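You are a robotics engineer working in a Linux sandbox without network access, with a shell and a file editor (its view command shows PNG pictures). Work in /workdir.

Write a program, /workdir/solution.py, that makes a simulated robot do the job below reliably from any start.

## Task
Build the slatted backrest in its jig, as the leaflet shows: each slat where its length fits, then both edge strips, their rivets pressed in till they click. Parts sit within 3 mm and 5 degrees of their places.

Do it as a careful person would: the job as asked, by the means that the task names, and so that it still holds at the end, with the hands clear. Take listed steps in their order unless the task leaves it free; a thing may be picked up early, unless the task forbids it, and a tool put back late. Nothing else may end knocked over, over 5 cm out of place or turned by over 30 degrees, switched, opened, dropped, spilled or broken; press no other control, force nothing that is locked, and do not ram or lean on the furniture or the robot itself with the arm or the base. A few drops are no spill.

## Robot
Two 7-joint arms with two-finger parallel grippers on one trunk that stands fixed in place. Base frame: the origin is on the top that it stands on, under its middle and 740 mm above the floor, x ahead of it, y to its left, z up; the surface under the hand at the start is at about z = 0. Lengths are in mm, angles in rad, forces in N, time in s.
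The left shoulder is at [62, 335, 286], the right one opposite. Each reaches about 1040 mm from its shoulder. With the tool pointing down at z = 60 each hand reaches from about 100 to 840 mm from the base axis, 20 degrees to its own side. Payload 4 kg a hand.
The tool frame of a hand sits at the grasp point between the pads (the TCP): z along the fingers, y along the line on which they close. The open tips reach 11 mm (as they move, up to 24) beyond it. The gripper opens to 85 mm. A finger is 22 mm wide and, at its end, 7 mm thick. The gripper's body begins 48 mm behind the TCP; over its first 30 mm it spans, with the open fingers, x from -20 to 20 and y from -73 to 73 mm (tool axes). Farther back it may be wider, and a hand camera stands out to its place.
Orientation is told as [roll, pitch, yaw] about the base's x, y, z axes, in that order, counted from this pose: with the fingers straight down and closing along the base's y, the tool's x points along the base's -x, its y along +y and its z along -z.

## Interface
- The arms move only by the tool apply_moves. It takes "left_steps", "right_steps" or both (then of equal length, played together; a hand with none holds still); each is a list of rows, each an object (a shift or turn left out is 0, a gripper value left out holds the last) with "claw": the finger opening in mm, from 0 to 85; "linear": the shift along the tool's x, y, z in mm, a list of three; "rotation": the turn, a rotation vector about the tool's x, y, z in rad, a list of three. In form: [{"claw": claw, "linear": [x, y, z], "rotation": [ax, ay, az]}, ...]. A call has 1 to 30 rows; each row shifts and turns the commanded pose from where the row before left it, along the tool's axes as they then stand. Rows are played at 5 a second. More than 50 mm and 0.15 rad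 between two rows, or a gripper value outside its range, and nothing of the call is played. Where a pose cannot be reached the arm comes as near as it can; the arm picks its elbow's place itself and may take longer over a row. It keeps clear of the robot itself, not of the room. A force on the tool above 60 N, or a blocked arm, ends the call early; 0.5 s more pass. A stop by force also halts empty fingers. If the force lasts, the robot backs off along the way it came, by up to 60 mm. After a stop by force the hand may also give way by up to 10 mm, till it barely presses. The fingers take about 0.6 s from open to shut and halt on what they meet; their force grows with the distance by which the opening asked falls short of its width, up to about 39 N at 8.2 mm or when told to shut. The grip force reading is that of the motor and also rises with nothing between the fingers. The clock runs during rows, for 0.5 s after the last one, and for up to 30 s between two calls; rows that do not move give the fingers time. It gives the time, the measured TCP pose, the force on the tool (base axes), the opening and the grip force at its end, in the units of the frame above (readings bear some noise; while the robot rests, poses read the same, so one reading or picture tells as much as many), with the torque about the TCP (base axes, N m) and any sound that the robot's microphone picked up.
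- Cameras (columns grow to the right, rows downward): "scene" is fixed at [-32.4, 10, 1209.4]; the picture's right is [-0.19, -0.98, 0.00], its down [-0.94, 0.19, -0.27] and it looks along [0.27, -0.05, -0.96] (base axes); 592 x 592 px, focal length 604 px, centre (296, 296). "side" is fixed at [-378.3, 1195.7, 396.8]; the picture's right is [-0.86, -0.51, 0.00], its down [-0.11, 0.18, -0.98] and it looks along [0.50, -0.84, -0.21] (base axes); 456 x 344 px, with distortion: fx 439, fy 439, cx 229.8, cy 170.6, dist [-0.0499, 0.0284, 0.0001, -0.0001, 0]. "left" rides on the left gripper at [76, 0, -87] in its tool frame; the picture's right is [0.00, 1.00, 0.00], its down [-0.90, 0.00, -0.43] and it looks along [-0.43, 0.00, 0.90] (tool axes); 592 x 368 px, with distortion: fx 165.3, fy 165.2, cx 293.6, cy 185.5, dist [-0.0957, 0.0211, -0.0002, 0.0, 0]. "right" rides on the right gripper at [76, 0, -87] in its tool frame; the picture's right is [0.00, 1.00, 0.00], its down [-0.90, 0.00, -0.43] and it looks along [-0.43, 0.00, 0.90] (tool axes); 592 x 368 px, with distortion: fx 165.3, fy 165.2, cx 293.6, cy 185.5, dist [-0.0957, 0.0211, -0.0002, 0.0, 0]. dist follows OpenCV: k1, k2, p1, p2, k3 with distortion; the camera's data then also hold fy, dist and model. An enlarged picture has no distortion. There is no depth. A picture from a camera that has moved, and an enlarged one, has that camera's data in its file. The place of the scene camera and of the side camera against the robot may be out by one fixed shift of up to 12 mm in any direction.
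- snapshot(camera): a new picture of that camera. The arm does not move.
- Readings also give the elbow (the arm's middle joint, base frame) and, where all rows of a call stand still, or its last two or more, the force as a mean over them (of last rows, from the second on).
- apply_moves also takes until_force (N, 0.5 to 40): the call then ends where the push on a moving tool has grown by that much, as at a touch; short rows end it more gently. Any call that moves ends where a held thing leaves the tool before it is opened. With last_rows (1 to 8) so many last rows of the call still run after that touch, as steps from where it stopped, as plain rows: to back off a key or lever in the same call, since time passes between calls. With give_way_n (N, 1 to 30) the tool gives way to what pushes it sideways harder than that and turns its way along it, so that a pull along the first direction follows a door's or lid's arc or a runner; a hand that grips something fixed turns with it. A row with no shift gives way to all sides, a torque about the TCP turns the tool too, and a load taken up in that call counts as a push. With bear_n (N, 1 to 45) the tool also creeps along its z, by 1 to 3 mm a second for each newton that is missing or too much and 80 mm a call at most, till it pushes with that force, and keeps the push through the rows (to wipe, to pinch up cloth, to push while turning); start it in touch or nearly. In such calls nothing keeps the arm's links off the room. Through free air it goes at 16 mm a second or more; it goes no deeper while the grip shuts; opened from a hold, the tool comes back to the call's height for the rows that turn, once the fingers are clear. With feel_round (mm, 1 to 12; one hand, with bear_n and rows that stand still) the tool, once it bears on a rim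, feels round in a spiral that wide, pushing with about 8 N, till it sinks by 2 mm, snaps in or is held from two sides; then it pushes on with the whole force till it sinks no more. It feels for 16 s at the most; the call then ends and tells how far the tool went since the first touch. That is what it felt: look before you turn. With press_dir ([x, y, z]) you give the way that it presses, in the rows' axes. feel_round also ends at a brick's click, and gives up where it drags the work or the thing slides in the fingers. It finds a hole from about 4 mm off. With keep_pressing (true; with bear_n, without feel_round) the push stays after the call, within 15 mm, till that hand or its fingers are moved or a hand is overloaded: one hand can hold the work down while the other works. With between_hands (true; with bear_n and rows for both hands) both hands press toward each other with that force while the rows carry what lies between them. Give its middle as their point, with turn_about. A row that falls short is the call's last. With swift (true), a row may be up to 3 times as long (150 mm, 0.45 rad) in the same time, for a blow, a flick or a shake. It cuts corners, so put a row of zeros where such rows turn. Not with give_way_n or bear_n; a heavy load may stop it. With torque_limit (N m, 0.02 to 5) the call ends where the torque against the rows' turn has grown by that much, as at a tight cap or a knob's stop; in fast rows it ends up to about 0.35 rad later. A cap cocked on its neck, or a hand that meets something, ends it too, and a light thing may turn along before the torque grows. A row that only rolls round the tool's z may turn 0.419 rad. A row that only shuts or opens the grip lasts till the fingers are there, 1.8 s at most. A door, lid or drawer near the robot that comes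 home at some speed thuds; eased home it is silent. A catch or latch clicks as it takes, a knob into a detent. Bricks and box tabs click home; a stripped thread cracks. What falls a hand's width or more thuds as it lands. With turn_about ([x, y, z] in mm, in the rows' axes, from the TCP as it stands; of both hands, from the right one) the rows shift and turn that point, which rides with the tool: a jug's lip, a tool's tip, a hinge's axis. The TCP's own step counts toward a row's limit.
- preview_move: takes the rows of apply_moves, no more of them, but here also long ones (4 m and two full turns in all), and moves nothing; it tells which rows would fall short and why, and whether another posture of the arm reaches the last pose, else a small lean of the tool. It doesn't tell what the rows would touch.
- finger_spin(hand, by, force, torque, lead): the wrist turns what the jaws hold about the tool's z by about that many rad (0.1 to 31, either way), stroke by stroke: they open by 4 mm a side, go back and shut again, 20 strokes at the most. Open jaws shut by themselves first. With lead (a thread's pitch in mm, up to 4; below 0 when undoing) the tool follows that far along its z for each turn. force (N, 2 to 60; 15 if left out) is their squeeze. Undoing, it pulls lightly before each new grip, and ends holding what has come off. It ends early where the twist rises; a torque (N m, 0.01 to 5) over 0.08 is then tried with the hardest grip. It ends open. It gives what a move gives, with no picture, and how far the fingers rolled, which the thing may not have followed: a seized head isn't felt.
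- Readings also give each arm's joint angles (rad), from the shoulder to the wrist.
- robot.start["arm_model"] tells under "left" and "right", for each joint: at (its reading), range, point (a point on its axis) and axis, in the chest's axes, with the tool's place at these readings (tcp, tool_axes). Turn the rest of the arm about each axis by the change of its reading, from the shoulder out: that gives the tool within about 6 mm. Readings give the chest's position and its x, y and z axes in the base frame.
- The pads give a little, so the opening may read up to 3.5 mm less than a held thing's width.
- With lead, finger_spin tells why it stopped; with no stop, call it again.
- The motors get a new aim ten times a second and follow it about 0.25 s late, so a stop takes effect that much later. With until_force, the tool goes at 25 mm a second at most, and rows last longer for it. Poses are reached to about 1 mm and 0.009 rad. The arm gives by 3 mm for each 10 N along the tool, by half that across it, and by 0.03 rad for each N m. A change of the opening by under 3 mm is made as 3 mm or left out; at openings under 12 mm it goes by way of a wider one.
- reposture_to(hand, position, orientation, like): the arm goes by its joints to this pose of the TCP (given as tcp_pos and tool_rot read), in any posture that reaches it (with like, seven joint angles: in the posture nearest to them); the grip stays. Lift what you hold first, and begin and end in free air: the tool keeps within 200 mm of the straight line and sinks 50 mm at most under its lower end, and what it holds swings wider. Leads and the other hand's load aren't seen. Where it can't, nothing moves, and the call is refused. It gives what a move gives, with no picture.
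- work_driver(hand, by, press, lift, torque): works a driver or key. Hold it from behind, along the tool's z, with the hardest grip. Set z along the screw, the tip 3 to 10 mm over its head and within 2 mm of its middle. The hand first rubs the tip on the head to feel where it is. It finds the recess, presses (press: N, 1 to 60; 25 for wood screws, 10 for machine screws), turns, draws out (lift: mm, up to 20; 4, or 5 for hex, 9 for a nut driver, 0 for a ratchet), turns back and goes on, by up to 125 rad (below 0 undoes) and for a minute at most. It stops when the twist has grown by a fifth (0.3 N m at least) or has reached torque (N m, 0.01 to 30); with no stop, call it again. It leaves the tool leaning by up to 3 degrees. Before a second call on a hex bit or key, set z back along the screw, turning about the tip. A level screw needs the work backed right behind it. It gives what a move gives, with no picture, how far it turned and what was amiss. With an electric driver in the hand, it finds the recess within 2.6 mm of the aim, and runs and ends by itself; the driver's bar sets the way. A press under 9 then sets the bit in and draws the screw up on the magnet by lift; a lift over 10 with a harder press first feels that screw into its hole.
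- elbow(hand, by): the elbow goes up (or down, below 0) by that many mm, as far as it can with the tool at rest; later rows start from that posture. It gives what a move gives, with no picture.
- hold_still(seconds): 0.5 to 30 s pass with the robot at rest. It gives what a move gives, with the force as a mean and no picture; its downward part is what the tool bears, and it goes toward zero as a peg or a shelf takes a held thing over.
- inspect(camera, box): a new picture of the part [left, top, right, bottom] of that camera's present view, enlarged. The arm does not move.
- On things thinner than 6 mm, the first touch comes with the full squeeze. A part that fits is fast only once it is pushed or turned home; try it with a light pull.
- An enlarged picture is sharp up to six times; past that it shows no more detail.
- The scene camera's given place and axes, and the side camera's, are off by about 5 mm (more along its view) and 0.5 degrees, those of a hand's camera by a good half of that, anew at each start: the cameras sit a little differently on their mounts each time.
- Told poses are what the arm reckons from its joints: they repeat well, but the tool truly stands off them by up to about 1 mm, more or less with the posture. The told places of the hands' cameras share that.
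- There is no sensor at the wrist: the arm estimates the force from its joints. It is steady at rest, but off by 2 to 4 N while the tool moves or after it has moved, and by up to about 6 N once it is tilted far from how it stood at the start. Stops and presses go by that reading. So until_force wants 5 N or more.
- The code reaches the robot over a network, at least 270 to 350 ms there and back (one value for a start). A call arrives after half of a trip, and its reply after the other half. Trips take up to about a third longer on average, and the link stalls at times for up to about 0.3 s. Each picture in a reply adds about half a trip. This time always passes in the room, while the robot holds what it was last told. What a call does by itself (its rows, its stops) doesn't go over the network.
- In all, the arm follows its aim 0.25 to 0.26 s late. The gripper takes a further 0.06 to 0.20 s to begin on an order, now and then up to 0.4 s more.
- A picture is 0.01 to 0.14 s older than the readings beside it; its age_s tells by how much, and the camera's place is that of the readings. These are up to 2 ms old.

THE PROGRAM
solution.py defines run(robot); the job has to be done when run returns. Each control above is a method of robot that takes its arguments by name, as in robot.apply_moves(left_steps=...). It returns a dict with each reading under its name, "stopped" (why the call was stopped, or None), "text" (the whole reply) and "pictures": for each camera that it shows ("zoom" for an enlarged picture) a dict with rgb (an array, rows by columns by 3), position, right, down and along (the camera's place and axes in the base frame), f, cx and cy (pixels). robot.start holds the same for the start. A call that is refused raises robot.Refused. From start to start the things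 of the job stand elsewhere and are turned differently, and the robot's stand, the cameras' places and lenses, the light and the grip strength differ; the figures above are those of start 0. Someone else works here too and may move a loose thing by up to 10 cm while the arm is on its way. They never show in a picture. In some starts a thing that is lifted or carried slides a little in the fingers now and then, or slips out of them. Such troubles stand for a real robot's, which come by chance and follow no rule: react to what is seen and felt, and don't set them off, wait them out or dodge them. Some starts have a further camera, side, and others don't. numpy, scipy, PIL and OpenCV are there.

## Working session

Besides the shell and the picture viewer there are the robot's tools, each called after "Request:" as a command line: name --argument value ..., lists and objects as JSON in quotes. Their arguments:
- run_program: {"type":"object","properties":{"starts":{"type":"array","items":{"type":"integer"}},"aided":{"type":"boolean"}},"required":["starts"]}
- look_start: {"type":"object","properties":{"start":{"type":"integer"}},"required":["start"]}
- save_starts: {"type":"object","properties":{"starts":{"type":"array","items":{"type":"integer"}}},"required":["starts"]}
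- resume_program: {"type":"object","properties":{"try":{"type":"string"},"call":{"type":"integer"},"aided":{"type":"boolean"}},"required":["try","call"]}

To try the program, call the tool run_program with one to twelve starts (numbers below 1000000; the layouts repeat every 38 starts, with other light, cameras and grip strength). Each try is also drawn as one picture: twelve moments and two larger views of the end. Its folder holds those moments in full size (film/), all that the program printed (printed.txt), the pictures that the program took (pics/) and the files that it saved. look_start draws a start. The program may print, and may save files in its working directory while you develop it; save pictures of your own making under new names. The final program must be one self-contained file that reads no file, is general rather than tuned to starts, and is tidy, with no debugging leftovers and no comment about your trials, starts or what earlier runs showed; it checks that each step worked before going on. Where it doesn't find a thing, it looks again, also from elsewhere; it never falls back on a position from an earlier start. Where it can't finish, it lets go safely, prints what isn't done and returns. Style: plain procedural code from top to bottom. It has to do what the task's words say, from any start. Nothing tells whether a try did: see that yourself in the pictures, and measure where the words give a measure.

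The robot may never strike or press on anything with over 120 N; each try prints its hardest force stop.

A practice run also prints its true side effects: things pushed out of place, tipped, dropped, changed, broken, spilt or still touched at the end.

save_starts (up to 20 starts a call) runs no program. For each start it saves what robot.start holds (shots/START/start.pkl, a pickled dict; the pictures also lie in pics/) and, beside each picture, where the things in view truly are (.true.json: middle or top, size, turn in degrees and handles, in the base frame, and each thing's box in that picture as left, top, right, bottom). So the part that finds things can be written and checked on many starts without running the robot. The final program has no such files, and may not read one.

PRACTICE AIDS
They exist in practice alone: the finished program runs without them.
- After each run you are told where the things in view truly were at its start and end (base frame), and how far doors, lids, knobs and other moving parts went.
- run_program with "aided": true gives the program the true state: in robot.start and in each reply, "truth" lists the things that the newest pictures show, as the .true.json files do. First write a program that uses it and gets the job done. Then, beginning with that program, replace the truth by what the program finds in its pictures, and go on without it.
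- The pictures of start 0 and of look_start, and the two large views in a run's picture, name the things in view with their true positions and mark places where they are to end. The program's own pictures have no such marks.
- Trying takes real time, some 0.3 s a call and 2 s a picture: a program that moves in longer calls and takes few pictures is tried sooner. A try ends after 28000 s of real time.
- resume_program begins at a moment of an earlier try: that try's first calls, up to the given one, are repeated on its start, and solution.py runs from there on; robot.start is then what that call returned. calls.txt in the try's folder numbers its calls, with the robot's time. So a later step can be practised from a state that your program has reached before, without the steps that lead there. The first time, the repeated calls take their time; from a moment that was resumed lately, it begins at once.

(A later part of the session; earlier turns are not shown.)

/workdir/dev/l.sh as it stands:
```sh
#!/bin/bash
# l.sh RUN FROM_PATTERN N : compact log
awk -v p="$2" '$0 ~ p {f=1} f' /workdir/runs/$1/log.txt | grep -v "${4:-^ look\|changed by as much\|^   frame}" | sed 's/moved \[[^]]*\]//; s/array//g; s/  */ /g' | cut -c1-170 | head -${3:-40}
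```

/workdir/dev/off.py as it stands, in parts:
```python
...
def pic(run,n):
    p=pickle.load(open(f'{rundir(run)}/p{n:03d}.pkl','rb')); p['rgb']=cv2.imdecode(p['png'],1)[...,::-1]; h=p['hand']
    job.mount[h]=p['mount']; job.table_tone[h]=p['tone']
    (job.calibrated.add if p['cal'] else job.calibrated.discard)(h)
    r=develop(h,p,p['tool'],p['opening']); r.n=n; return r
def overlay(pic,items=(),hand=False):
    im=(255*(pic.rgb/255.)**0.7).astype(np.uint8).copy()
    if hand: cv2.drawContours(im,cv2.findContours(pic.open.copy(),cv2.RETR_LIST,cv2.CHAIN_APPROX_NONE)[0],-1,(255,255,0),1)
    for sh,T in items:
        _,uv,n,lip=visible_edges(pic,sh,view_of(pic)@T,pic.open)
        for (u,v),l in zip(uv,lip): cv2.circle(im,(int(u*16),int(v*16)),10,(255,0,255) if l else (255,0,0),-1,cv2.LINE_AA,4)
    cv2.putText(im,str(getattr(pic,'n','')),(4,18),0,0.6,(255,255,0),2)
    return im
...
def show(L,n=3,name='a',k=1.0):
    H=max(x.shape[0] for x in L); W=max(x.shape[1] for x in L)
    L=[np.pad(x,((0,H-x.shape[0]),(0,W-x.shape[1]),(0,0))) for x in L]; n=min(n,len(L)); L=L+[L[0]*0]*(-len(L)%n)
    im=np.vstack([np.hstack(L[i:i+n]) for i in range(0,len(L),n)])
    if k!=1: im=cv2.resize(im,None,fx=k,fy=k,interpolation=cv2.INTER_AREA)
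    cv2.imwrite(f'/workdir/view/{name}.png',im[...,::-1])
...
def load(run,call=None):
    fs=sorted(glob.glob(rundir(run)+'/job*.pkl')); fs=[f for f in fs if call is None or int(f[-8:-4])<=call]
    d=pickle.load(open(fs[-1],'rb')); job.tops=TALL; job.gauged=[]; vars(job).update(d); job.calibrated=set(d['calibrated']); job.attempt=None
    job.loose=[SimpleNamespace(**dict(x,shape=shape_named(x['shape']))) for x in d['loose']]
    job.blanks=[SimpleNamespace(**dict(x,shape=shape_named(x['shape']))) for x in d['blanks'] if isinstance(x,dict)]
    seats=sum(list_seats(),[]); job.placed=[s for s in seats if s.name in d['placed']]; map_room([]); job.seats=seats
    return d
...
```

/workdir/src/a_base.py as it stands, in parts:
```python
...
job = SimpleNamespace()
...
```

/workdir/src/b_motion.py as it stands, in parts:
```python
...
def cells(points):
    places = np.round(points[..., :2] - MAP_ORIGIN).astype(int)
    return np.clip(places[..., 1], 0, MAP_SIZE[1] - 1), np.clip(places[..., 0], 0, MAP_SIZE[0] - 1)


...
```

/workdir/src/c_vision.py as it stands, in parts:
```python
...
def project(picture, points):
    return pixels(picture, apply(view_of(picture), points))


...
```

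```bash
cd /workdir; cat dev/off.py; grep -n 'rivet' runs/047_start149/log.txt | grep -v 'fit ' | sed 's/  */ /g' | cut -c1-150 | head -60
```

```text
import pickle,sys,glob
for f in sorted(glob.glob('/workdir/src/?_*.py')): exec(compile(open(f).read(),f,'exec'))
np.set_printoptions(precision=2,suppress=True,linewidth=170)
job.mount={h:np.eye(4) for h in HANDS}; job.table_tone={}; job.calibrated=set()
def rundir(run): return (glob.glob(f'/workdir/runs/{run}')+glob.glob(f'/workdir/runs/{run}*'))[0]
def pic(run,n):
    p=pickle.load(open(f'{rundir(run)}/p{n:03d}.pkl','rb')); p['rgb']=cv2.imdecode(p['png'],1)[...,::-1]; h=p['hand']
    job.mount[h]=p['mount']; job.table_tone[h]=p['tone']
    (job.calibrated.add if p['cal'] else job.calibrated.discard)(h)
    r=develop(h,p,p['tool'],p['opening']); r.n=n; return r
def overlay(pic,items=(),hand=False):
    im=(255*(pic.rgb/255.)**0.7).astype(np.uint8).copy()
    if hand: cv2.drawContours(im,cv2.findContours(pic.open.copy(),cv2.RETR_LIST,cv2.CHAIN_APPROX_NONE)[0],-1,(255,255,0),1)
    for sh,T in items:
        _,uv,n,lip=visible_edges(pic,sh,view_of(pic)@T,pic.open)
        for (u,v),l in zip(uv,lip): cv2.circle(im,(int(u*16),int(v*16)),10,(255,0,255) if l else (255,0,0),-1,cv2.LINE_AA,4)
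    cv2.putText(im,str(getattr(pic,'n','')),(4,18),0,0.6,(255,255,0),2)
    return im
def classes(pic):
    c=pic.colours; return np.clip(sum(c[k][...,None]*np.array(v) for k,v in dict(table=(0,140,0),wood=(200,130,30),strip=(0,200,255),slat=(255,255,255),dark=(120,0,120)).items()),0,255).astype(np.uint8)
def show(L,n=3,name='a',k=1.0):
    H=max(x.shape[0] for x in L); W=max(x.shape[1] for x in L)
    L=[np.pad(x,((0,H-x.shape[0]),(0,W-x.shape[1]),(0,0))) for x in L]; n=min(n,len(L)); L=L+[L[0]*0]*(-len(L)%n)
    im=np.vstack([np.hstack(L[i:i+n]) for i in range(0,len(L),n)])
    if k!=1: im=cv2.resize(im,None,fx=k,fy=k,interpolation=cv2.INTER_AREA)
    cv2.imwrite(f'/workdir/view/{name}.png',im[...,::-1])
def desc(T): return np.r_[T[:3,3],np.degrees(Rotation.from_matrix(T[:3,:3]).as_euler('ZYX'))]
import re,json
def shape_named(n): return RIVET if n=='rivet' else STRIP if n=='strip' else SLATS[int(n[4])]
def name_of(sh): return 'rivet' if sh is RIVET else 'strip' if sh is STRIP else f'slat{[s is sh for s in SLATS].index(True)}'
def state(run,n=None):
    fs=sorted(glob.glob(rundir(run)+'/state*.pkl')); fs=[f for f in fs if n is None or int(f[-7:-4])<=n]
    d=pickle.load(open(fs[-1],'rb'))
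    vars(job).update(table=d['table'],stands=d['stands'],frame=d['frame'],mount=d['mount'],table_tone=d['tone'],camera=d['camera'],calibrated=set(d['calibrated']),
        loose=[SimpleNamespace(shape=shape_named(a),pose=b) for a,b in d['loose']],placed=[SimpleNamespace(shape=shape_named(a),pose=b) for a,b in d['placed']],setbacks=[],missed_at=None,parking=False)
    map_room([]); return d
def pics(run,ns,keep=True):
    m,c=dict(job.mount),set(job.calibrated); P=[pic(run,n) for n in ns]
    if keep: job.mount,job.calibrated=m,c
    return P
def survey_ns(run):
    t=open(rundir(run)+'/log.txt').read(); t=t[:t.index('  part')]; return [int(x) for x in re.findall(r'pic (\d+)',t)]
def truth(s):
    T={}
    for f in sorted(glob.glob(f'/workdir/shots/{s%38}/pics/*.true.json')):
        for t in json.load(open(f))['things']:
            if 'centre' in t: T[(t['name'],tuple(np.round(t['centre'])))]=t
    return list(T.values())
def load(run,call=None):
    fs=sorted(glob.glob(rundir(run)+'/job*.pkl')); fs=[f for f in fs if call is None or int(f[-8:-4])<=call]
    d=pickle.load(open(fs[-1],'rb')); job.tops=TALL; job.gauged=[]; vars(job).update(d); job.calibrated=set(d['calibrated']); job.attempt=None
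    job.loose=[SimpleNamespace(**dict(x,shape=shape_named(x['shape']))) for x in d['loose']]
    job.blanks=[SimpleNamespace(**dict(x,shape=shape_named(x['shape']))) for x in d['blanks'] if isinstance(x,dict)]
    seats=sum(list_seats(),[]); job.placed=[s for s in seats if s.name in d['placed']]; map_room([]); job.seats=seats
    return d
def jigs(run):
    job.jig={}
    for h,v in re.findall(r'calibrated (\w+) .*frame \[(.*)\]',open(rundir(run)+'/log.txt').read()):
        v=np.array(v.split(),float); job.jig[h]=pose(v[:3],*np.radians(v[3:]))
def load_pic(run,n):
    fs=[f for f in sorted(glob.glob(rundir(run)+'/job*.pkl'))]; best=None
    for f in fs:
        if pickle.load(open(f,'rb'))['n']<=n: best=f
    d=load(run,int(best[-8:-4])); jigs(run); return d
18: part rivet [ 455.48 -528.26 6.95 82.18 0. 0. ] 0.5 0.0
19: part rivet [ 166.23 -124.15 6.95 156.73 0. 0. ] 0.5 0.0
20: part rivet [ 495.72 -216.66 15.49 111.2 0. 0. ] 0.5 0.0
21: part rivet [ 88.71 -215.44 6.95 146.51 0. 0. ] 0.5 0.0
39: part rivet [ 459.39 -529.3 6.95 82.16 0. 0. ] 0.5 0.0
40: part rivet [ 167.37 -125.26 6.95 156.77 0. 0. ] 0.5 0.0
41: part rivet [ 499.97 -218.34 6.95 111.21 0. 0. ] 0.5 0.0
42: part rivet [ 89.46 -217.37 6.95 146.58 0. 0. ] 0.5 0.0
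61: part rivet [ 401.25 -336.1 30.37 72.06 0. 0. ] 0.35 0.0
62: part rivet [ 168.67 -124.86 6.95 156.91 0. 0. ] 0.5 0.0
63: part rivet [ 87.74 -214.58 6.95 161.24 0. 0. ] 0.5 0.0
64: part rivet [ 459.58 -530.94 6.95 76.58 0. 0. ] 0.5 0.0
84: part rivet [ 464.18 -526.08 6.95 165.36 0. 0. ] 0.5 0.0
85: part rivet [ 168.67 -124.86 6.95 156.91 0. 0. ] 0.5 0.0
86: part rivet [ 87.74 -214.58 6.95 161.24 0. 0. ] 0.5 0.0
106: part rivet [ 267.46 -180.34 31.5 22.91 0. 0. ] 0.42 0.0
107: part rivet [ 168.67 -124.86 6.95 156.91 0. 0. ] 0.5 0.0
108: part rivet [ 87.74 -214.58 6.95 161.24 0. 0. ] 0.5 0.0
128: part rivet [ 86.99 -216.22 6.95 158.43 0. 0. ] 0.5 0.0
148: part rivet [ 456.08 -529.76 6.95 54.65 0. 0. ] 0.5 0.0
149: part rivet [ 166.97 -127.28 6.95 136.24 0. 0. ] 0.49 0.0
150: part rivet [499.92 63.21 26.88 90.17 0. 0. ] 0.41 0.0
151: part rivet [ 86.99 -216.22 6.95 158.43 0. 0. ] 0.5 0.0
180: part rivet [ 459.56 -530.08 6.95 82.2 0. 0. ] 0.5 0.0
181: part rivet [ 167.02 -125.78 6.95 141.44 0. 0. ] 0.5 0.0
182: part rivet [ 90.12 -218.68 6.95 141.92 0. 0. ] 0.5 0.0
202: part rivet [ 450.32 -149.48 30.29 158.05 0. 0. ] 0.44 0.0
203: part rivet [ 456.05 -525.13 6.95 6.29 0. 0. ] 0.5 0.0
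204: part rivet [ 272.87 -178.72 31.5 12.56 0. 0. ] 0.43 0.0
205: part rivet [ 167.74 -128.45 6.95 144.82 0. 0. ] 0.5 0.0
206: part rivet [ 87.38 -217.15 6.95 157.85 0. 0. ] 0.5 0.0
313: part rivet [ 461.14 -529.14 6.95 92.69 0. 0. ] 0.5 0.0
314: part rivet [ 166.72 -126.59 6.95 126.27 0. 0. ] 0.5 0.0
315: part rivet [ 89.61 -217.64 6.95 144.18 0. 0. ] 0.5 0.0
405: part rivet [231.29 692.4 6.95 3.93 0. 0. ] 0.48 0.0
406: part rivet [439.54 78.52 35.85 54.9 0. 0. ] 0.36 0.0
407: part rivet [ 461.14 -529.14 6.95 92.69 0. 0. ] 0.5 0.0
408: part rivet [ 166.72 -126.59 6.95 126.27 0. 0. ] 0.5 0.0
409: part rivet [ 89.61 -217.64 6.95 144.18 0. 0. ] 0.5 0.0
472:== rivet 1 pic 187 call 571 t 1031.8
476:!!!! rivet 1 the part does not lie where it was seen pic 189 t 1037.5
477:== rivet 1 pic 189 call 575 t 1037.5
480:examined rivet [ 163.56 -121.03 7.93 -79.04 -3.65 -0.72] 0.99/1.00 cpu 1.2
482:took rivet left cost 1.0/1.0 [ 163.45 -120.49 26.72 -79.04 0. 180. ] open 26 width 14.7 39.5 t 1055.8
485:== rivet 1 pic 192 call 592 t 1074.3
488:examined rivet [375.46 236.62 8.3 91.03 17.12 -1.91] 1.00/1.00 cpu 1.1
491:took rivet right cost 1.2/1.6 [375.67 224.77 26.63 91.03 -32.88 180. ] open 26 width 14.4 39.9 t 1102.9
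505:== rivet 2 pic 199 call 629 t 1133.5
509:examined rivet [ 81.97 -212.42 7.79 -54.3 -0.79 0.82] 0.98/1.00 cpu 1.4
511:took rivet left cost 3.5/3.5 [ 94.71 -211.87 25.6 35.7 31.51 180. ] open 35 width 24.0 39.8 t 1165.3
514:== rivet 2 pic 202 call 649 t 1179.3
517:examined rivet [427.48 243.97 7.87 1.4 -2.4 0.18] 0.99/1.00 cpu 1.0
519:took rivet left cost 1.0/1.0 [426.93 243.96 26.67 1.4 0. 180. ] open 26 width 14.7 40.1 t 1204.0
522:== rivet 2 pic 205 call 670 t 1219.9
525:examined rivet [436. 296.03 8.3 92.34 17.32 -1.53] 1.00/1.00 cpu 1.0
528:took rivet right cost 0.9/1.0 [436.56 282.11 25.23 92.34 -44.68 180. ] open 26 width 14.4 39.3 t 1252.3
542:== rivet 3 pic 212 call 713 t 1288.7
545:examined rivet [ 460.39 -522.96 7.88 -109.56 -2.61 -0.59] 1.00/1.00 cpu 1.0
547:took rivet right cost 1.0/1.0 [ 460.57 -522.44 26.68 -109.56 0. -180. ] open 26 width 14.7 40.0 t 1308.8
550:== rivet 3 pic 215 call 730 t 1323.4
```

```bash
cd /workdir; python - <<'EOF'
exec(open('dev/off.py').read())
L=[]
for run,ns in (('047_start114',[175,176,178,195,208]),('047_start123',[239,240,242,249])):
    for n in ns:
        try: L.append(overlay(pic(run,n)))
        except Exception as e: print(run,n,e)
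show(L,3,k=0.85)
EOF
dev/l.sh 047_start149 '== slat 1' 45 'changed by as much\|^   frame\|^  part\|^  plan\|fit \|^ look'
```

```text
== slat 1 pic 16 call 36 t 107.4
took slat0 right cost 0.2/0.5 [ 348. -288.82 45.22 2.74 0. 180. ] open 33 width 20.1 39.9 t 126.5
 reply 129.1 ['stopped (right hand): the held thing left the tool; the commanded pose is now the measured one']
!! travel Setback: the part slipped out of the fingers pic 18 t 129.1
!!!! slat 1 the part slipped out of the fingers pic 18 t 129.1
== slat 1 pic 18 call 46 t 129.1
examined slat0 [ 477.97 -291.9 10.3 25.6 0. -90. ] 0.69/0.60 cpu 6.4
took slat0 right cost 1.0/1.0 [ 475.22 -267.74 25.66 25.6 0. 180. ] open 32 width 7.5 39.7 t 173.2
set down right cost 3.5/3.5 [ 615. -270. 24.96 -15. 0. 180. ] open 0 [ 601.92 -290.38 11.74 -14.82 0. -90. ] cpu 1.6 t 184.0
== slat 1 pic 25 call 70 t 184.0
examined slat0 [ 602.16 -291.17 9.81 168.13 0.19 86.56] 0.50/0.00 cpu 7.3
 bear [ 704.8 -317.2 43.1] [-0.7 -2. 8.3]
 bear [ 701.1 -335.4 30.4] [-0.8 1.1 7.7]
tipped [ 602.16 -291.17 9.81 168.13 0.19 86.56] right cost 0.0/0.0 [ 703.31 -318.58 43.73 78.14 -18.91 180. ] open 0 t 228.8
== slat 1 pic 30 call 88 t 228.8
took slat0 right cost 0.2/0.2 [ 614.35 -300.19 45.22 -9.31 0. 180. ] open 33 width 20.1 40.1 t 250.1
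 reply 257.1 ['stopped (right hand): the held thing left the tool; the commanded pose is now the measured one']
!! travel Setback: the part slipped out of the fingers pic 34 t 257.1
!!!! slat 1 the part slipped out of the fingers pic 34 t 257.1
== slat 1 pic 34 call 103 t 257.1
examined slat0 [ 472.93 -272.67 15.11 137.85 -2.1 98.49] 0.79/0.38 cpu 6.9
took slat0 right cost 2.2/2.2 [ 482.18 -250.39 24.36 137.85 0. 180. ] open 35 width 7.5 40.0 t 304.6
set down right cost 5.2/5.2 [ 465. -300. 25.46 15. 2.86 180. ] open 0 [ 450.16 -280.62 16.8 15.33 0.7 98.61] cpu 1.5 t 319.2
== slat 1 pic 39 call 125 t 319.2
examined slat6 [ 335.42 -370.88 0.3 172.73 0. 0. ] 0.97/0.00 cpu 6.4
took slat6 right cost 5.2/5.2 [ 282.92 -364.18 33.26 -7.27 17.19 180. ] open 44 width 20.1 39.9 t 363.5
set down right cost 4.2/4.2 [ 555. -300. 32.56 -30. 17.19 180. ] open 0 [ 600.7 -325.59 14.48 150.1 -0.29 -0.22] cpu 1.6 t 376.2
== slat 1 pic 44 call 150 t 376.2
examined slat5 [ 602.83 -328.31 8.46 150.14 -3.36 7.4 ] 0.81/0.44 cpu 6.7
!!!! slat 1 it is another slat pic 47 t 388.9
== slat 1 pic 47 call 156 t 388.9
examined slat0 [ 448.53 -279.16 11.65 13.19 0.17 93.42] 0.50/0.00 cpu 5.2
 bear [ 346.8 -301.7 42.1] [-1.4 3.3 7.1]
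 bear [ 342. -282.8 28.4] [-0.5 -0.6 7.1]
tipped [ 448.53 -279.16 11.65 13.19 0.17 93.42] left cost 0.0/0.0 [ 345.29 -297.17 43.73 -76.82 -18.91 180. ] open 0 t 483.9
== slat 1 pic 56 call 184 t 483.9
took slat0 right cost 0.2/0.2 [ 462.22 -278.72 45.22 13.83 0. 180. ] open 33 width 20.1 40.1 t 507.3
 touch True [445.6 -1.6 61.4] [-2. -1.4 0.6]
== slat 2 pic 68 call 217 t 528.5
took slat1 left cost 0.2/0.2 [391.3 303.65 45.21 3.32 0. 180. ] open 33 width 20.1 39.6 t 545.0
 touch True [417.1 -1.9 61.4] [-0.2 1.5 0.2]
== slat 3 pic 78 call 248 t 572.4
took slat2 right cost 0.2/0.2 [ 408.82 -403.55 45.2 -4.2 0. 180. ] open 33 width 20.1 39.6 t 590.4
 touch True [389.8 -27.1 62.8] [-0.8 -1.6 2.6]
== slat 4 pic 90 call 293 t 635.3
```

View /workdir/view/a.png

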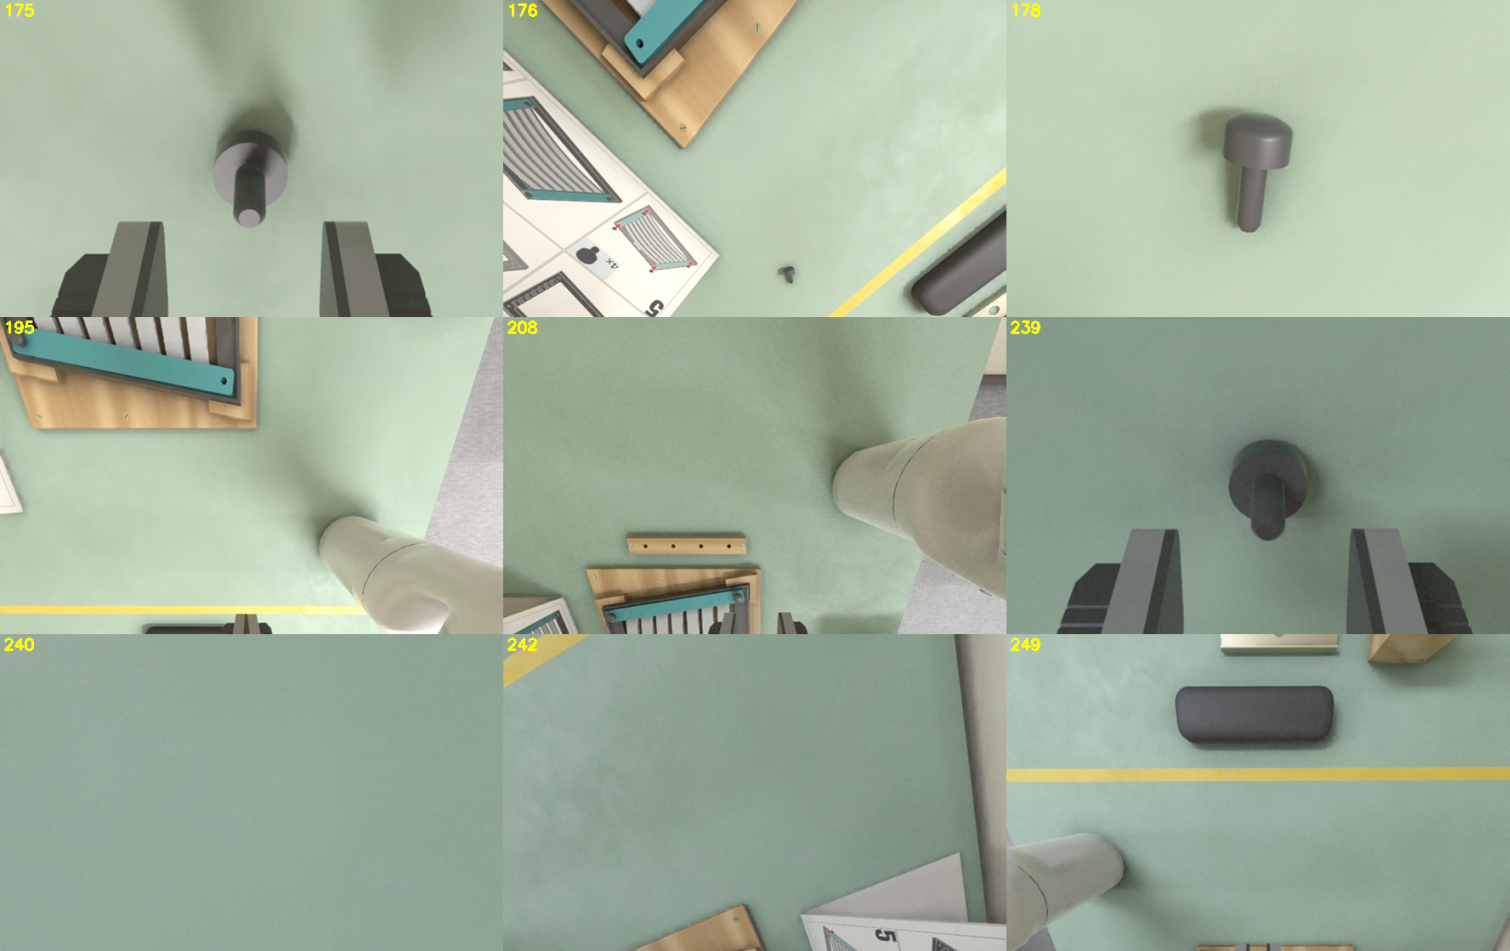

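```bash
cd /workdir; awk '/== rivet 1/{f=1} /== rivet 3/{f=0} f' runs/047_start114/log.txt | grep -v 'changed by as much\|^   frame\|^  plan\|fit \|^ look' | sed 's/moved \[[^]]*\]//; s/array//g; s/  */ /g' | cut -c1-170 | head -40; sed -n '598,612p' runs/047_start114/calls.txt | cut -c1-260; echo; sed -n '798,812p' runs/047_start123/calls.txt | cut -c1-260; ls runs/047_start123/film runs/047_start123/pics | head -30
```

```text
== rivet 1 pic 139 call 398 t 753.3
examined rivet [ 308.81 -218.1 8.3 56.37 16.95 -1.07] 0.92/1.00 cpu 1.1
took rivet left cost 3.1/3.7 [ 310.63 -213.7 24.74 -89.96 0. 180. ] open 30 width 14.8 38.8 t 784.7
set down left cost 3.4/3.4 [405. 240. 24.9 -30. 0. 180. ] open 0 [407.81 236.44 8.15 116.18 16.89 -1.17] cpu 1.8 t 797.6
== rivet 1 pic 142 call 418 t 797.6
examined rivet [412.46 236.95 8.29 145.7 16.48 0.93] 1.00/1.00 cpu 1.0
took rivet left cost 1.0/1.0 [412.89 236.65 27.28 -34.3 0. 180. ] open 26 width 14.8 38.6 t 815.1
set down left cost 2.5/2.9 [345. 240. 26.58 -60. 0. 180. ] open 0 [344.99 240.73 8.42 120.37 16.48 1.11] cpu 2.5 t 826.2
== rivet 1 pic 145 call 436 t 826.2
examined rivet [346.3 240.68 8.3 118.83 16.88 0.66] 0.99/1.00 cpu 1.1
took rivet right cost 0.7/0.7 [353.62 227.37 24.1 118.83 -49.12 180. ] open 26 width 14.4 38.3 t 861.0
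 touch True [ 483.3 -120.9 70.5] [-1.3 0. 0.5]
 touch False [ 481.9 -127.4 58.9] [ 0.8 -2. 1.2]
== rivet 2 pic 152 call 472 t 896.7
examined rivet [ 224.21 -234.2 8.3 -170.37 16.94 -1.58] 0.99/1.00 cpu 1.2
took rivet left cost 2.2/2.2 [ 221.73 -234.62 29.1 -170.37 -17.19 -180. ] open 26 width 14.8 39.0 t 930.3
set down left cost 3.5/4.0 [465. 240. 28.4 90. -17.19 180. ] open 0 [464.93 237.69 8.3 89.81 16.94 -1.69] cpu 2.5 t 954.3
== rivet 2 pic 155 call 496 t 954.3
examined rivet [ 260.26 -272.23 8.21 82.01 12.08 -0.12] 0.98/1.00 cpu 1.1
took rivet left cost 1.0/1.0 [ 260.19 -272.77 27.15 -97.99 0. -180. ] open 26 width 14.8 38.8 t 981.5
set down left cost 4.2/4.2 [465. 330. 26.51 -90. -5.73 180. ] open 0 [465.04 328.66 8.1 89.99 17.75 -0.24] cpu 3.2 t 997.4
== rivet 2 pic 158 call 518 t 997.4
examined rivet [ 155.89 -258.63 7.85 34.02 -1.91 -0.47] 1.00/1.00 cpu 1.1
took rivet left cost 2.1/2.1 [ 163.4 -253.57 26.37 34.02 31.51 180. ] open 26 width 14.8 38.4 t 1025.5
set down left cost 6.8/6.8 [525. 360. 27.07 60. 31.51 180. ] open 0 [520.29 353. 9.08 59.86 -1.91 -0.22] cpu 7.7 t 1047.2
== rivet 2 pic 161 call 537 t 1047.2
examined rivet [465.21 239.63 8.3 90.09 17.04 -1.61] 1.00/1.00 cpu 1.1
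took rivet right cost 0.9/1.0 [465.23 225.63 25.16 90.09 -44.96 180. ] open 26 width 14.4 39.1 t 1079.7
 touch True [ 248.8 -147.6 70.2] [0.1 1. 0.3]
 touch False [ 243.1 -151. 58.7] [-1.1 0.4 -0.4]
598 1167.4 s inspect
599 1169.8 s apply_moves
600 1173.0 s reposture_to
601 1173.3 s inspect
602 1174.6 s apply_moves
603 1175.7 s apply_moves
604 1176.8 s apply_moves
605 1177.8 s apply_moves
606 1178.9 s apply_moves
607 1181.4 s apply_moves
608 1182.8 s apply_moves
609 1184.4 s apply_moves
610 1194.0 s reposture_to
611 1213.3 s reposture_to
612 1216.5 s reposture_to

798 1337.4 s apply_moves
799 1338.4 s apply_moves
800 1339.4 s apply_moves
801 1341.8 s apply_moves
802 1343.1 s apply_moves
803 1344.5 s apply_moves
804 1358.2 s reposture_to
805 1368.5 s reposture_to
806 1379.1 s reposture_to
807 1381.5 s apply_moves
808 1382.7 s apply_moves
809 1385.5 s apply_moves
810 1387.0 s apply_moves
811 1388.5 s reposture_to
812 1392.5 s reposture_to
runs/047_start123/film:
00_0s.png
01_78s.png
02_132s.png
03_211s.png
04_295s.png
05_460s.png
06_632s.png
07_934s.png
08_1097s.png
09_1358s.png
10_1591s.png
11_1864s.png

runs/047_start123/pics:
000_left.json
000_left.png
000_right.json
000_right.png
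000_scene.json
000_scene.png
000_side.json
000_side.png
002_zoom.json
002_zoom.png
004_zoom.json
004_zoom.png
009_zoom.json
009_zoom.png
011_zoom.json
```

```bash
cd /workdir; cat > solution.py <<'EOF'
import numpy as np, cv2
def run(robot):
    def show(tag):
        r = robot.hold_still(seconds=0.5)
        print(tag, r['left_gripper_width'], r['left_grasp_force'], r['left_tcp_pos'], r['left_tool_rot'])
        p = robot.inspect(camera='left', box=[146, 150, 446, 368])['pictures']['zoom']
        cv2.imwrite(f'my_{tag}.png', p['rgb'][..., ::-1])
    show('a')
    for k, w in enumerate((15, 30, 45, 60, 85)):
        r = robot.apply_moves(left_steps=[{'claw': w}, {}, {}])
        print([l for l in r['text'].split('\n') if 'heard' in l or 'stopped' in l])
        show(f'b{k}')
EOF
```

```text
(no output)
```

Request:
resume_program --try "047_start123" --call 804

```text
start 123: the program ran to its end; ended at 1378 s after 17 calls; force stops 0; side effects: none; picture: runs/048_start123/film.png
truly, at the start (base frame, mm): back slat middle [173.0, 197.0, 14.0], turned 2.0 degrees; back slat middle [372.0, 262.0, 14.0], turned 5.0 degrees; back slat middle [408.0, 327.0, 14.0], turned 3.0 degrees; back slat middle [363.0, 372.0, 14.0], turned 0.0 degrees; back slat middle [356.0, -290.0, 14.0], turned 0.0 degrees; back slat middle [402.0, -337.0, 14.0], turned 0.0 degrees; back slat middle [398.0, -386.0, 14.0], turned -3.0 degrees; edge strip middle [395.0, 421.0, 4.0], turned -89.0 degrees; edge strip middle [338.0, -475.0, 4.0], turned -90.0 degrees; push rivet middle [319.0, -527.0, 8.0], turned -107.0 degrees; push rivet middle [351.0, -268.0, 8.0], turned -107.0 degrees; push rivet middle [282.0, -204.0, 10.0], turned -92.0 degrees; push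 rivet middle [516.0, -248.0, 8.0], turned -100.0 degrees; backrest frame middle [361.0, -15.0, 19.0], turned -90.0 degrees; leaflet middle [664.0, -81.0, 133.0], turned -91.0 degrees
truly, at the end (base frame, mm): back slat middle [362.0, -15.0, 30.0], turned 90.0 degrees; back slat middle [278.0, -15.0, 30.0], turned 90.0 degrees; back slat middle [418.0, -15.0, 30.0], turned 90.0 degrees; back slat middle [334.0, -16.0, 30.0], turned 90.0 degrees; back slat middle [446.0, -16.0, 30.0], turned 90.0 degrees; back slat middle [306.0, -15.0, 30.0], turned -90.0 degrees; back slat middle [390.0, -15.0, 30.0], turned -90.0 degrees; edge strip middle [362.0, 110.0, 28.0], turned -99.0 degrees; edge strip middle [361.0, -140.0, 28.0], turned -80.0 degrees; push rivet middle [251.0, -159.0, 30.0], turned -5.0 degrees; push rivet middle [484.0, 295.0, 12.0], turned 28.0 degrees; push rivet middle [473.0, 91.0, 30.0], turned -85.0 degrees; push rivet middle [473.0, -122.0, 30.0], turned 69.0 degrees; arm pad middle [326.0, 520.0, 14.0], turned -90.0 degrees; cross screwdriver middle [500.0, 628.0, 101.0], turned -90.0 degrees; backrest frame middle [362.0, -15.0, 19.0], turned -90.0 degrees
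a 2.5 31.7 [478.4, 295.1, 129.6] [-0.005, -0.001, 1.49]
[]
b0 14.8 0.1 [478.4, 295.0, 129.5] [-0.005, 0.0, 1.49]
['heard: thud']
b1 29.9 0.1 [478.4, 295.1, 129.5] [-0.005, 0.0, 1.49]
[]
b2 44.6 0.0 [478.4, 295.0, 129.5] [-0.005, 0.0, 1.49]
[]
b3 60.1 0.0 [478.4, 295.1, 129.5] [-0.005, 0.0, 1.49]
[]
b4 85.0 0.0 [478.4, 295.0, 129.5] [-0.005, 0.0, 1.49]
```

```bash
cd /workdir; python - <<'EOF'
exec(open('dev/off.py').read())
show([cv2.imread(f'runs/048_start123/my_{t}.png')[...,::-1] for t in ('a','b0','b1')],3,k=0.9)
EOF
cat runs/048_start123/calls.txt | tail -20
```

```text
802 1343.1 s apply_moves
803 1344.5 s apply_moves
804 1358.2 s reposture_to
805 1359.5 s hold_still
806 1359.8 s inspect
807 1361.7 s apply_moves
808 1363.0 s hold_still
809 1363.3 s inspect
810 1365.1 s apply_moves
811 1366.4 s hold_still
812 1366.7 s inspect
813 1368.7 s apply_moves
814 1370.0 s hold_still
815 1370.3 s inspect
816 1372.3 s apply_moves
817 1373.6 s hold_still
818 1374.0 s inspect
819 1375.9 s apply_moves
820 1377.2 s hold_still
821 1377.6 s inspect
```

View /workdir/view/a.png

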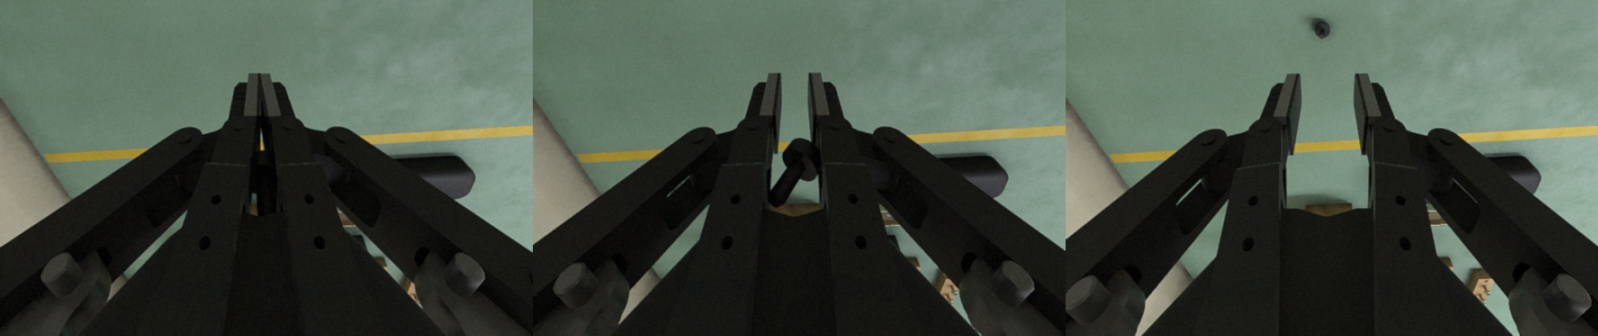

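```bash
cd /workdir; grep -n '^ look' runs/047_start149/log.txt | awk '$4>232' | sed 's/  */ /g' | cut -c1-75 | head -22; python - <<'EOF'
exec(open('dev/off.py').read())
import os
run='047_start149'
load(run)
P=np.array([793,-396,2.])
L=[]
for n in list(range(0,45))+list(range(222,300)):
    try: p=pic(run,n)
    except Exception: continue
    u=project(p,P)
    if 5<u[0]<p.rgb.shape[1]-5 and 5<u[1]<p.rgb.shape[0]-5 and p.open[int(u[1]),int(u[0])]:
        im=overlay(p); cv2.circle(im,tuple(int(x) for x in u),16,(255,0,0),1); L.append((n,im))
print([n for n,_ in L])
pick=[im for n,im in L if n<45][-2:]+[im for n,im in L if n>200][:3]
f=sorted(glob.glob(f'runs/{run}/film/*'))[-1]
pick.append(cv2.resize(cv2.imread(f)[...,::-1],(592,368)))
show(pick,3,k=0.9)
print(job.room[cells(P)], [ (x,job.room[cells(np.array([x,-396.]))]) for x in range(740,860,15)])
EOF
```

```text
2: look right pic 2 [ 330. -454.2 340. -89.99 0.11 -179.89] [-0.24 -0.04 -0
3: look right pic 3 [ 330.2 -261.5 340. -89.99 0.11 -179.89] [ 0.19 -0.07 0
4: look right pic 4 [329.7 -69.9 339.5 -89.99 -0.11 180. ] [ 0.72 0.16 0.06
5: look left pic 5 [329.7 121.5 340. -89.99 0.29 179.77] [-0.57 0.08 -0.09 
6: look left pic 6 [329.2 313.4 339.9 -89.93 0. 179.89] [-0.08 -0.09 0.02 1
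7: look left pic 7 [330. 505.4 340.2 -89.93 0. 179.77] [ 0.22 0.02 0.37 1.7
22: look left pic 8 [ 430.2 9.9 190.6 -157.37 -0.11 179.83] [-0.68 0.53 -0.
23: look left pic 9 [305.9 35.9 190.2 -44.9 0. 179.89] [-0.86 0.31 -0.01 1.
24: look left pic 10 [ 330.5 -88.1 190.7 67.47 -0.11 -179.89] [-1. 0.55 0.0
26: look right pic 12 [333. 55.5 187.3 -67.41 -0.11 180. ] [ 0.96 0.5 -0.01
27: look right pic 13 [308.5 -68.4 186.9 44.78 -0.23 180. ] [ 0.78 0.27 0.0
28: look right pic 14 [432.9 -43.7 186.8 157.48 -0.11 180. ] [ 0.62 0.5 0.0
51: look right pic 18 [ 343.4 -215.1 313.2 22.61 -0.17 -179.77] [ 0.41 0. -
52: look right pic 19 [360. -59.6 313.2 45.01 0.11 179.89] [ 0.71 0.24 0.02
65: look right pic 20 [ 419.6 -223.9 193.5 -44.78 0.17 -179.94] [ 0.29 0.29
66: look right pic 21 [ 354.3 -158.5 175.3 -45.18 -17.02 179.89] [ 0.81 0.2
67: look right pic 22 [ 560. -265.4 220. -89.87 16.96 179.89] [-0.04 0.54 -
74: look right pic 25 [ 529.4 -277. 312.9 -0.21 0. -179.89] [ 0.1 0.4 0.02 
75: look right pic 26 [ 535. -428.6 313.6 -22.32 0.17 -179.77] [-0.21 0.43 
87: look right pic 27 [ 552.4 -329.8 193.2 44.78 0.23 -179.89] [-0.01 0.54 
88: look right pic 28 [ 573. -431.1 175.2 45.13 -17.02 -179.77] [-0.38 0.55
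89: look right pic 29 [ 442.7 -212.8 193.9 67.59 0. 179.89] [ 0.29 0.34 -0.
[0, 1, 8, 25, 26, 30, 31, 236, 254, 272, 290]
3000.0 [(740, np.float32(-1.0)), (755, np.float32(-1.0)), (770, np.float32(-1.0)), (785, np.float32(-1.0)), (800, np.float32(3000.0)), (815, np.float32(3000.0)), (830, np.float32(3000.0)), (845, np.float32(3000.0))]
```

View /workdir/view/a.png

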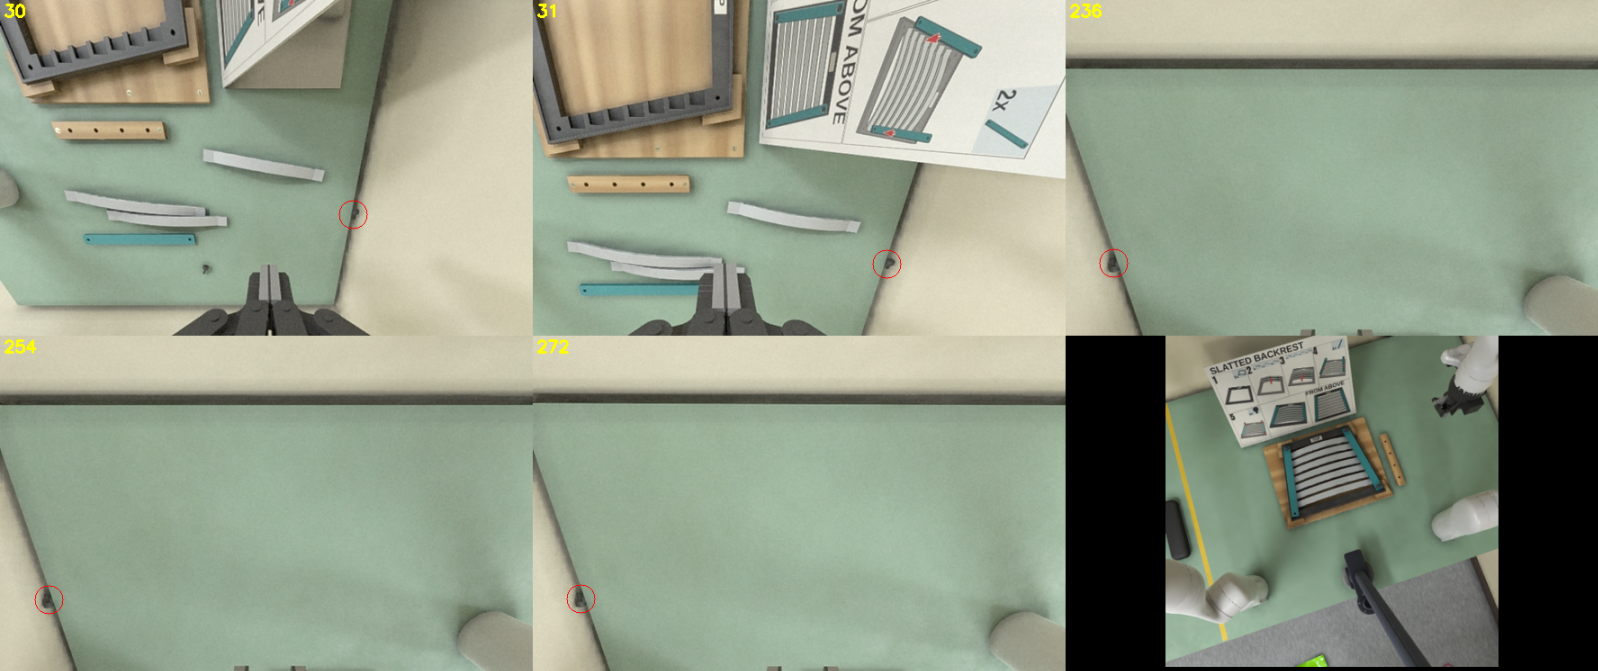

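```bash
cd /workdir; dev/l.sh 047_start117 '== slat 5' 400 'changed by as much\|^   frame\|^  part\|^  plan\|fit \|^ look' | awk '/== strip 1/{exit} 1' | cut -c1-140 | head -70
```

```text
== slat 5 pic 82 call 251 t 522.2
took slat4 right cost 0.2/0.8 [ 316.11 -340.34 45.54 5.34 1.96 179.92] open 33 width 20.0 35.9 t 536.0
 touch True [333.9 -4.1 68.8] [-0.7 -0.8 1.6]
 touch True [334.2 -4.8 65.8] [0. 2. 1.5]
 touch True [334.5 -6. 65.4] [-0.5 0.5 1.6]
 touch True [334.2 -4.1 67.9] [-0.5 2. 0.5]
 touch True [333.3 -6.3 68.6] [ 0.1 0.2 -1.7]
 touch True [334.6 -6.9 65.2] [-1.1 2.7 -0.2]
!!!! slat 5 the part does not go into its seat pic 117 t 633.3
set down right cost 4.3/4.3 [ 555. -300. 41.89 15. -8.59 180. ] open 0 [ 549.64 -302.88 1.37 15.21 -0.02 0.01] cpu 1.6 t 647.4
== slat 5 pic 117 call 352 t 647.4
examined slat4 [408.64 358.99 0.3 177.27 0. 0. ] 0.88/0.62 cpu 1.1
took slat4 left cost 0.2/0.2 [420.63 358.42 45.18 -2.73 0. 180. ] open 33 width 20.0 36.3 t 686.5
 touch True [333.7 -27.9 61.8] [ 0.3 -0.7 0.8]
== slat 6 pic 132 call 391 t 708.6
took slat5 right cost 1.0/1.6 [ 532.02 -307.81 45.56 -164.32 8.59 180. ] open 33 width 20.0 35.5 t 732.2
 touch True [306.2 -31.9 65.4] [0. 1.5 1.5]
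 touch True [306.5 -33.9 65.2] [0.5 2.9 2.5]
 touch True [307.6 -35.6 64.6] [-0.4 1.4 0.6]
 touch True [306.4 -37. 64. ] [-0.7 2.8 1.7]
 touch True [305.9 -38.6 63.3] [-0.2 3.9 0.9]
 touch True [304.4 -42.5 62.7] [0.2 2.8 1.7]
!!!! slat 6 the part does not go into its seat pic 175 t 827.7
set down right cost 5.1/5.1 [ 405. -330. 41.22 0. 28.65 180. ] open 0 [ 377.63 -329.45 1.24 179.44 0.61 -0.37] cpu 1.7 t 846.2
== slat 6 pic 175 call 497 t 846.2
examined slat5 [ 385.14 -329.42 0.3 179.33 0. 0. ] 0.86/0.07 cpu 5.4
took slat5 right cost 2.3/2.3 [ 395.1 -329.54 35.58 -0.67 0. 180. ] open 44 width 20.0 35.5 t 888.6
set down right cost 3.9/3.9 [ 465. -360. 34.88 0. 0. 180. ] open 0 [ 455.84 -360.43 0.32 179.91 0. 0.23] cpu 1.6 t 898.2
== slat 6 pic 180 call 518 t 898.2
examined slat5 [ 454.69 -359.81 0.3 179.92 0. 0. ] 0.87/0.11 cpu 5.1
took slat5 right cost 2.3/2.3 [ 444.73 -359.8 35.58 -0.08 0. 180. ] open 44 width 20.0 35.4 t 931.4
set down right cost 4.0/4.0 [ 405. -390. 34.88 0. 0. 180. ] open 0 [ 414.93 -390.11 0.64 -179.79 0.11 0.23] cpu 1.5 t 940.6
== slat 6 pic 183 call 535 t 940.6
examined slat5 [ 414.52 -390.1 0.3 -179.9 0. 0. ] 0.88/0.13 cpu 5.1
took slat5 right cost 2.3/2.3 [ 404.56 -390.11 35.58 0.1 0. 180. ] open 44 width 20.0 36.0 t 979.5
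set down right cost 4.1/4.1 [ 525. -360. 34.88 0. 0. 180. ] open 0 [ 535.06 -360.3 0.42 -179.98 0. -0. ] cpu 1.5 t 989.5
== slat 6 pic 186 call 556 t 989.5
examined slat5 [ 537.03 -360.08 0.3 -179.93 0. 0. ] 0.88/0.16 cpu 5.3
took slat5 right cost 2.3/2.3 [ 527.07 -360.09 35.58 0.07 0. 180. ] open 44 width 20.0 35.9 t 1025.4
set down right cost 4.2/4.2 [ 585. -360. 34.88 15. 0. 180. ] open 0 [ 594.85 -357.95 0.06 -165.18 0.23 -0.11] cpu 1.6 t 1035.3
== slat 6 pic 189 call 576 t 1035.3
examined slat5 [ 593.72 -358.55 0.3 -165.11 0. 0. ] 0.87/0.11 cpu 5.2
took slat5 right cost 2.3/2.3 [ 584.1 -361.11 35.58 14.89 0. 180. ] open 44 width 19.6 35.7 t 1069.2
set down right cost 3.9/4.5 [ 345. -330. 34.88 0. 0. 180. ] open 0 [ 354.96 -329.61 0.45 -179.68 0.17 0.11] cpu 1.6 t 1080.6
== slat 6 pic 192 call 596 t 1080.6
examined slat5 [ 354.76 -329.7 0.3 -179.5 0. 0. ] 0.89/0.16 cpu 5.4
took slat5 right cost 2.3/2.6 [ 364.72 -329.61 35.58 0.5 0. 180. ] open 44 width 20.0 35.6 t 1117.5
set down right cost 4.0/4.5 [ 345. -390. 34.88 -150. 0. -180. ] open 0 [ 354.26 -384.19 11.41 30.08 -0.52 0.11] cpu 1.6 t 1133.4
== slat 6 pic 195 call 615 t 1133.4
examined slat5 [ 354.58 -384.06 0.3 30.36 0. 0. ] 0.89/0.40 cpu 5.2
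took slat5 right cost 2.3/2.6 [ 363.17 -379.03 35.58 30.36 0. 180. ] open 44 width 19.6 35.7 t 1167.1
set down right cost 4.9/4.9 [165. 0. 34.88 90. 0. 180. ] open 0 [165.29 -10.19 -0.3 90.1 -0.11 -0.11] cpu 1.6 t 1180.9
== slat 6 pic 198 call 634 t 1180.9
examined slat5 [166.4 -11.72 0.3 90.28 0. 0. ] 0.87/0.38 cpu 5.4
took slat5 right cost 2.3/2.3 [166.35 -1.76 35.58 90.28 0. 180. ] open 44 width 20.0 35.7 t 1214.3
set down right cost 4.4/4.4 [165. 60. 34.88 90. 0. 180. ] open 0 [165.26 50.21 0.13 89.93 0.06 -0.11] cpu 1.5 t 1223.8
== slat 6 pic 201 call 651 t 1223.8
examined slat5 [166.18 52.18 0.3 89.99 0. 0. ] 0.86/0.36 cpu 5.7
took slat5 right cost 2.3/2.3 [166.18 62.14 35.58 89.99 0. 180. ] open 44 width 20.0 35.7 t 1265.1
set down right cost 4.4/4.9 [165. -60. 34.88 90. 0. 180. ] open 0 [165.22 -69.36 -0.08 90.1 0. 0. ] cpu 1.6 t 1275.5
== slat 6 pic 204 call 675 t 1275.5
 refused reposture_to it found no way there; nothing moved
 refused reposture_to it found no way there; nothing moved
 refused reposture_to it found no way there; nothing moved
 refused reposture_to it found no way there; nothing moved
 refused reposture_to it found no way there; nothing moved
 refused reposture_to it found no way there; nothing moved
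!! travel Setback: no free route pic 205 t 1295.5
examined slat5 [165.94 -68.91 0.3 90.18 0. 0. ] 0.82/0.09 cpu 6.2
took slat5 left cost 2.3/2.3 [165.91 -58.95 35.58 -89.82 0. 180. ] open 44 width 20.0 35.3 t 1329.6
```

```bash
cd /workdir; dev/l.sh 047_start117 '== slat 5' 400 'changed by as much\|^  part\|^  plan\|^ look' | awk '/!!!! slat 5/{exit} 1' | cut -c1-140 | head -40
```

```text
== slat 5 pic 82 call 251 t 522.2
 misfit [447.94 -10.79] [-326.78 30.24 -15.36 -84.6 1.96 -0.08]
 fit slat4 pics [82, 83] [ 302.57 -340.52 0.27 5.27 1.7 -0.37] 0.89/1.00
took slat4 right cost 0.2/0.8 [ 316.11 -340.34 45.54 5.34 1.96 179.92] open 33 width 20.0 35.9 t 536.0
 fit slat4 pics [84, 85] [334.57 -15.32 39.61 89.81 -2.04 -0.09] 0.85/0.00
 fit slat4 pics [86] [334.49 -10.87 39.84 89.79 -1.3 -0.11] 0.99/0.00
 fit slat4 pics [84, 85] [334.58 -11.17 40.15 89.81 -1.64 -0.09] 0.96/0.00
 frame [362.84 -13.13 23.53 0.34 0.01 -0.05] 0.1
 misfit [ 2.18 28.08] [ 2.12 0.25 24.12 -0.54 -1.7 -0.1 ]
 fit slat4 pics [87, 88] [335.49 -14.02 28.19 90.25 1.1 0.15] 1.00/0.00
 frame [362.81 -13.52 23.82 0.3 -0. -0.02] 0.0
 misfit [ 0.77 14.4 ] [-0.36 -0.67 11.87 -0.04 1.08 0.15]
 touch True [333.9 -4.1 68.8] [-0.7 -0.8 1.6]
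 fit slat4 pics [89, 90] [335.14 -14.9 26.5 90.14 1.65 -0. ] 0.98/0.00
 frame [362.97 -14.1 23.7 0.28 -0.01 -0.04] 0.0
 misfit [ 0.72 14.07] [-0.66 -0.16 10.3 -0.14 1.61 0.01]
 fit slat4 pics [91, 92] [334.83 -15.31 30.57 90.13 1.38 0.08] 0.99/0.00
 frame [363.22 -14.45 23.82 0.33 -0. 0. ] 0.0
 misfit [ 0.83 17.48] [-0.7 0.39 14.25 -0.19 1.38 0.08]
 touch True [334.2 -4.8 65.8] [0. 2. 1.5]
 fit slat4 pics [93, 94] [335.36 -15.69 23.5 90.14 2.73 -0.18] 0.99/0.00
 frame [363. -14.13 23.66 0.3 -0. -0.04] 0.0
 misfit [ 1.56 13.61] [-1.41 -0.35 7.33 -0.17 2.69 -0.17]
 fit slat4 pics [95, 96] [335.2 -15.39 31.06 90.18 2.31 -0.08] 0.99/0.00
 frame [363.19 -14.21 23.93 0.34 -0.01 -0. ] 0.0
 misfit [ 1.26 20. ] [-1.02 0.89 14.63 -0.16 2.3 -0.08]
 fit slat4 pics [97, 98] [336.07 -14.49 30.79 90.16 -0.1 -0.22] 0.99/0.00
 frame [363.09 -14.45 23.92 0.28 0.01 -0. ] 0.0
 misfit [ 0.37 14.62] [ 0.1 -0.08 14.37 -0.13 -0.1 -0.23]
 touch True [334.5 -6. 65.4] [-0.5 0.5 1.6]
 fit slat4 pics [99, 100] [335.96 -15.92 23.52 90.37 2.63 -0.22] 0.99/0.00
 frame [363.03 -13.87 23.56 0.34 -0.01 -0.06] 0.0
 misfit [ 2.02 13.47] [-1.89 -0.92 7.46 0.04 2.57 -0.21]
 fit slat4 pics [101, 102] [336.02 -15.88 31.09 90.44 2.37 -0.22] 1.00/0.00
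 frame [363.13 -14.48 23.84 0.35 -0.01 -0.02] 0.0
 misfit [ 2.26 20.23] [-2.14 -0.89 14.75 0.09 2.35 -0.21]
 fit slat4 pics [103, 104] [334.88 -13.37 31.17 90.37 0.06 -0.24] 0.96/0.00
 frame [363.19 -14.48 23.94 0.34 0. -0. ] 0.0
 misfit [ 0.37 14.86] [ 0.37 0.3 14.73 0.03 0.06 -0.24]
 touch True [334.2 -4.1 67.9] [-0.5 2. 0.5]
```

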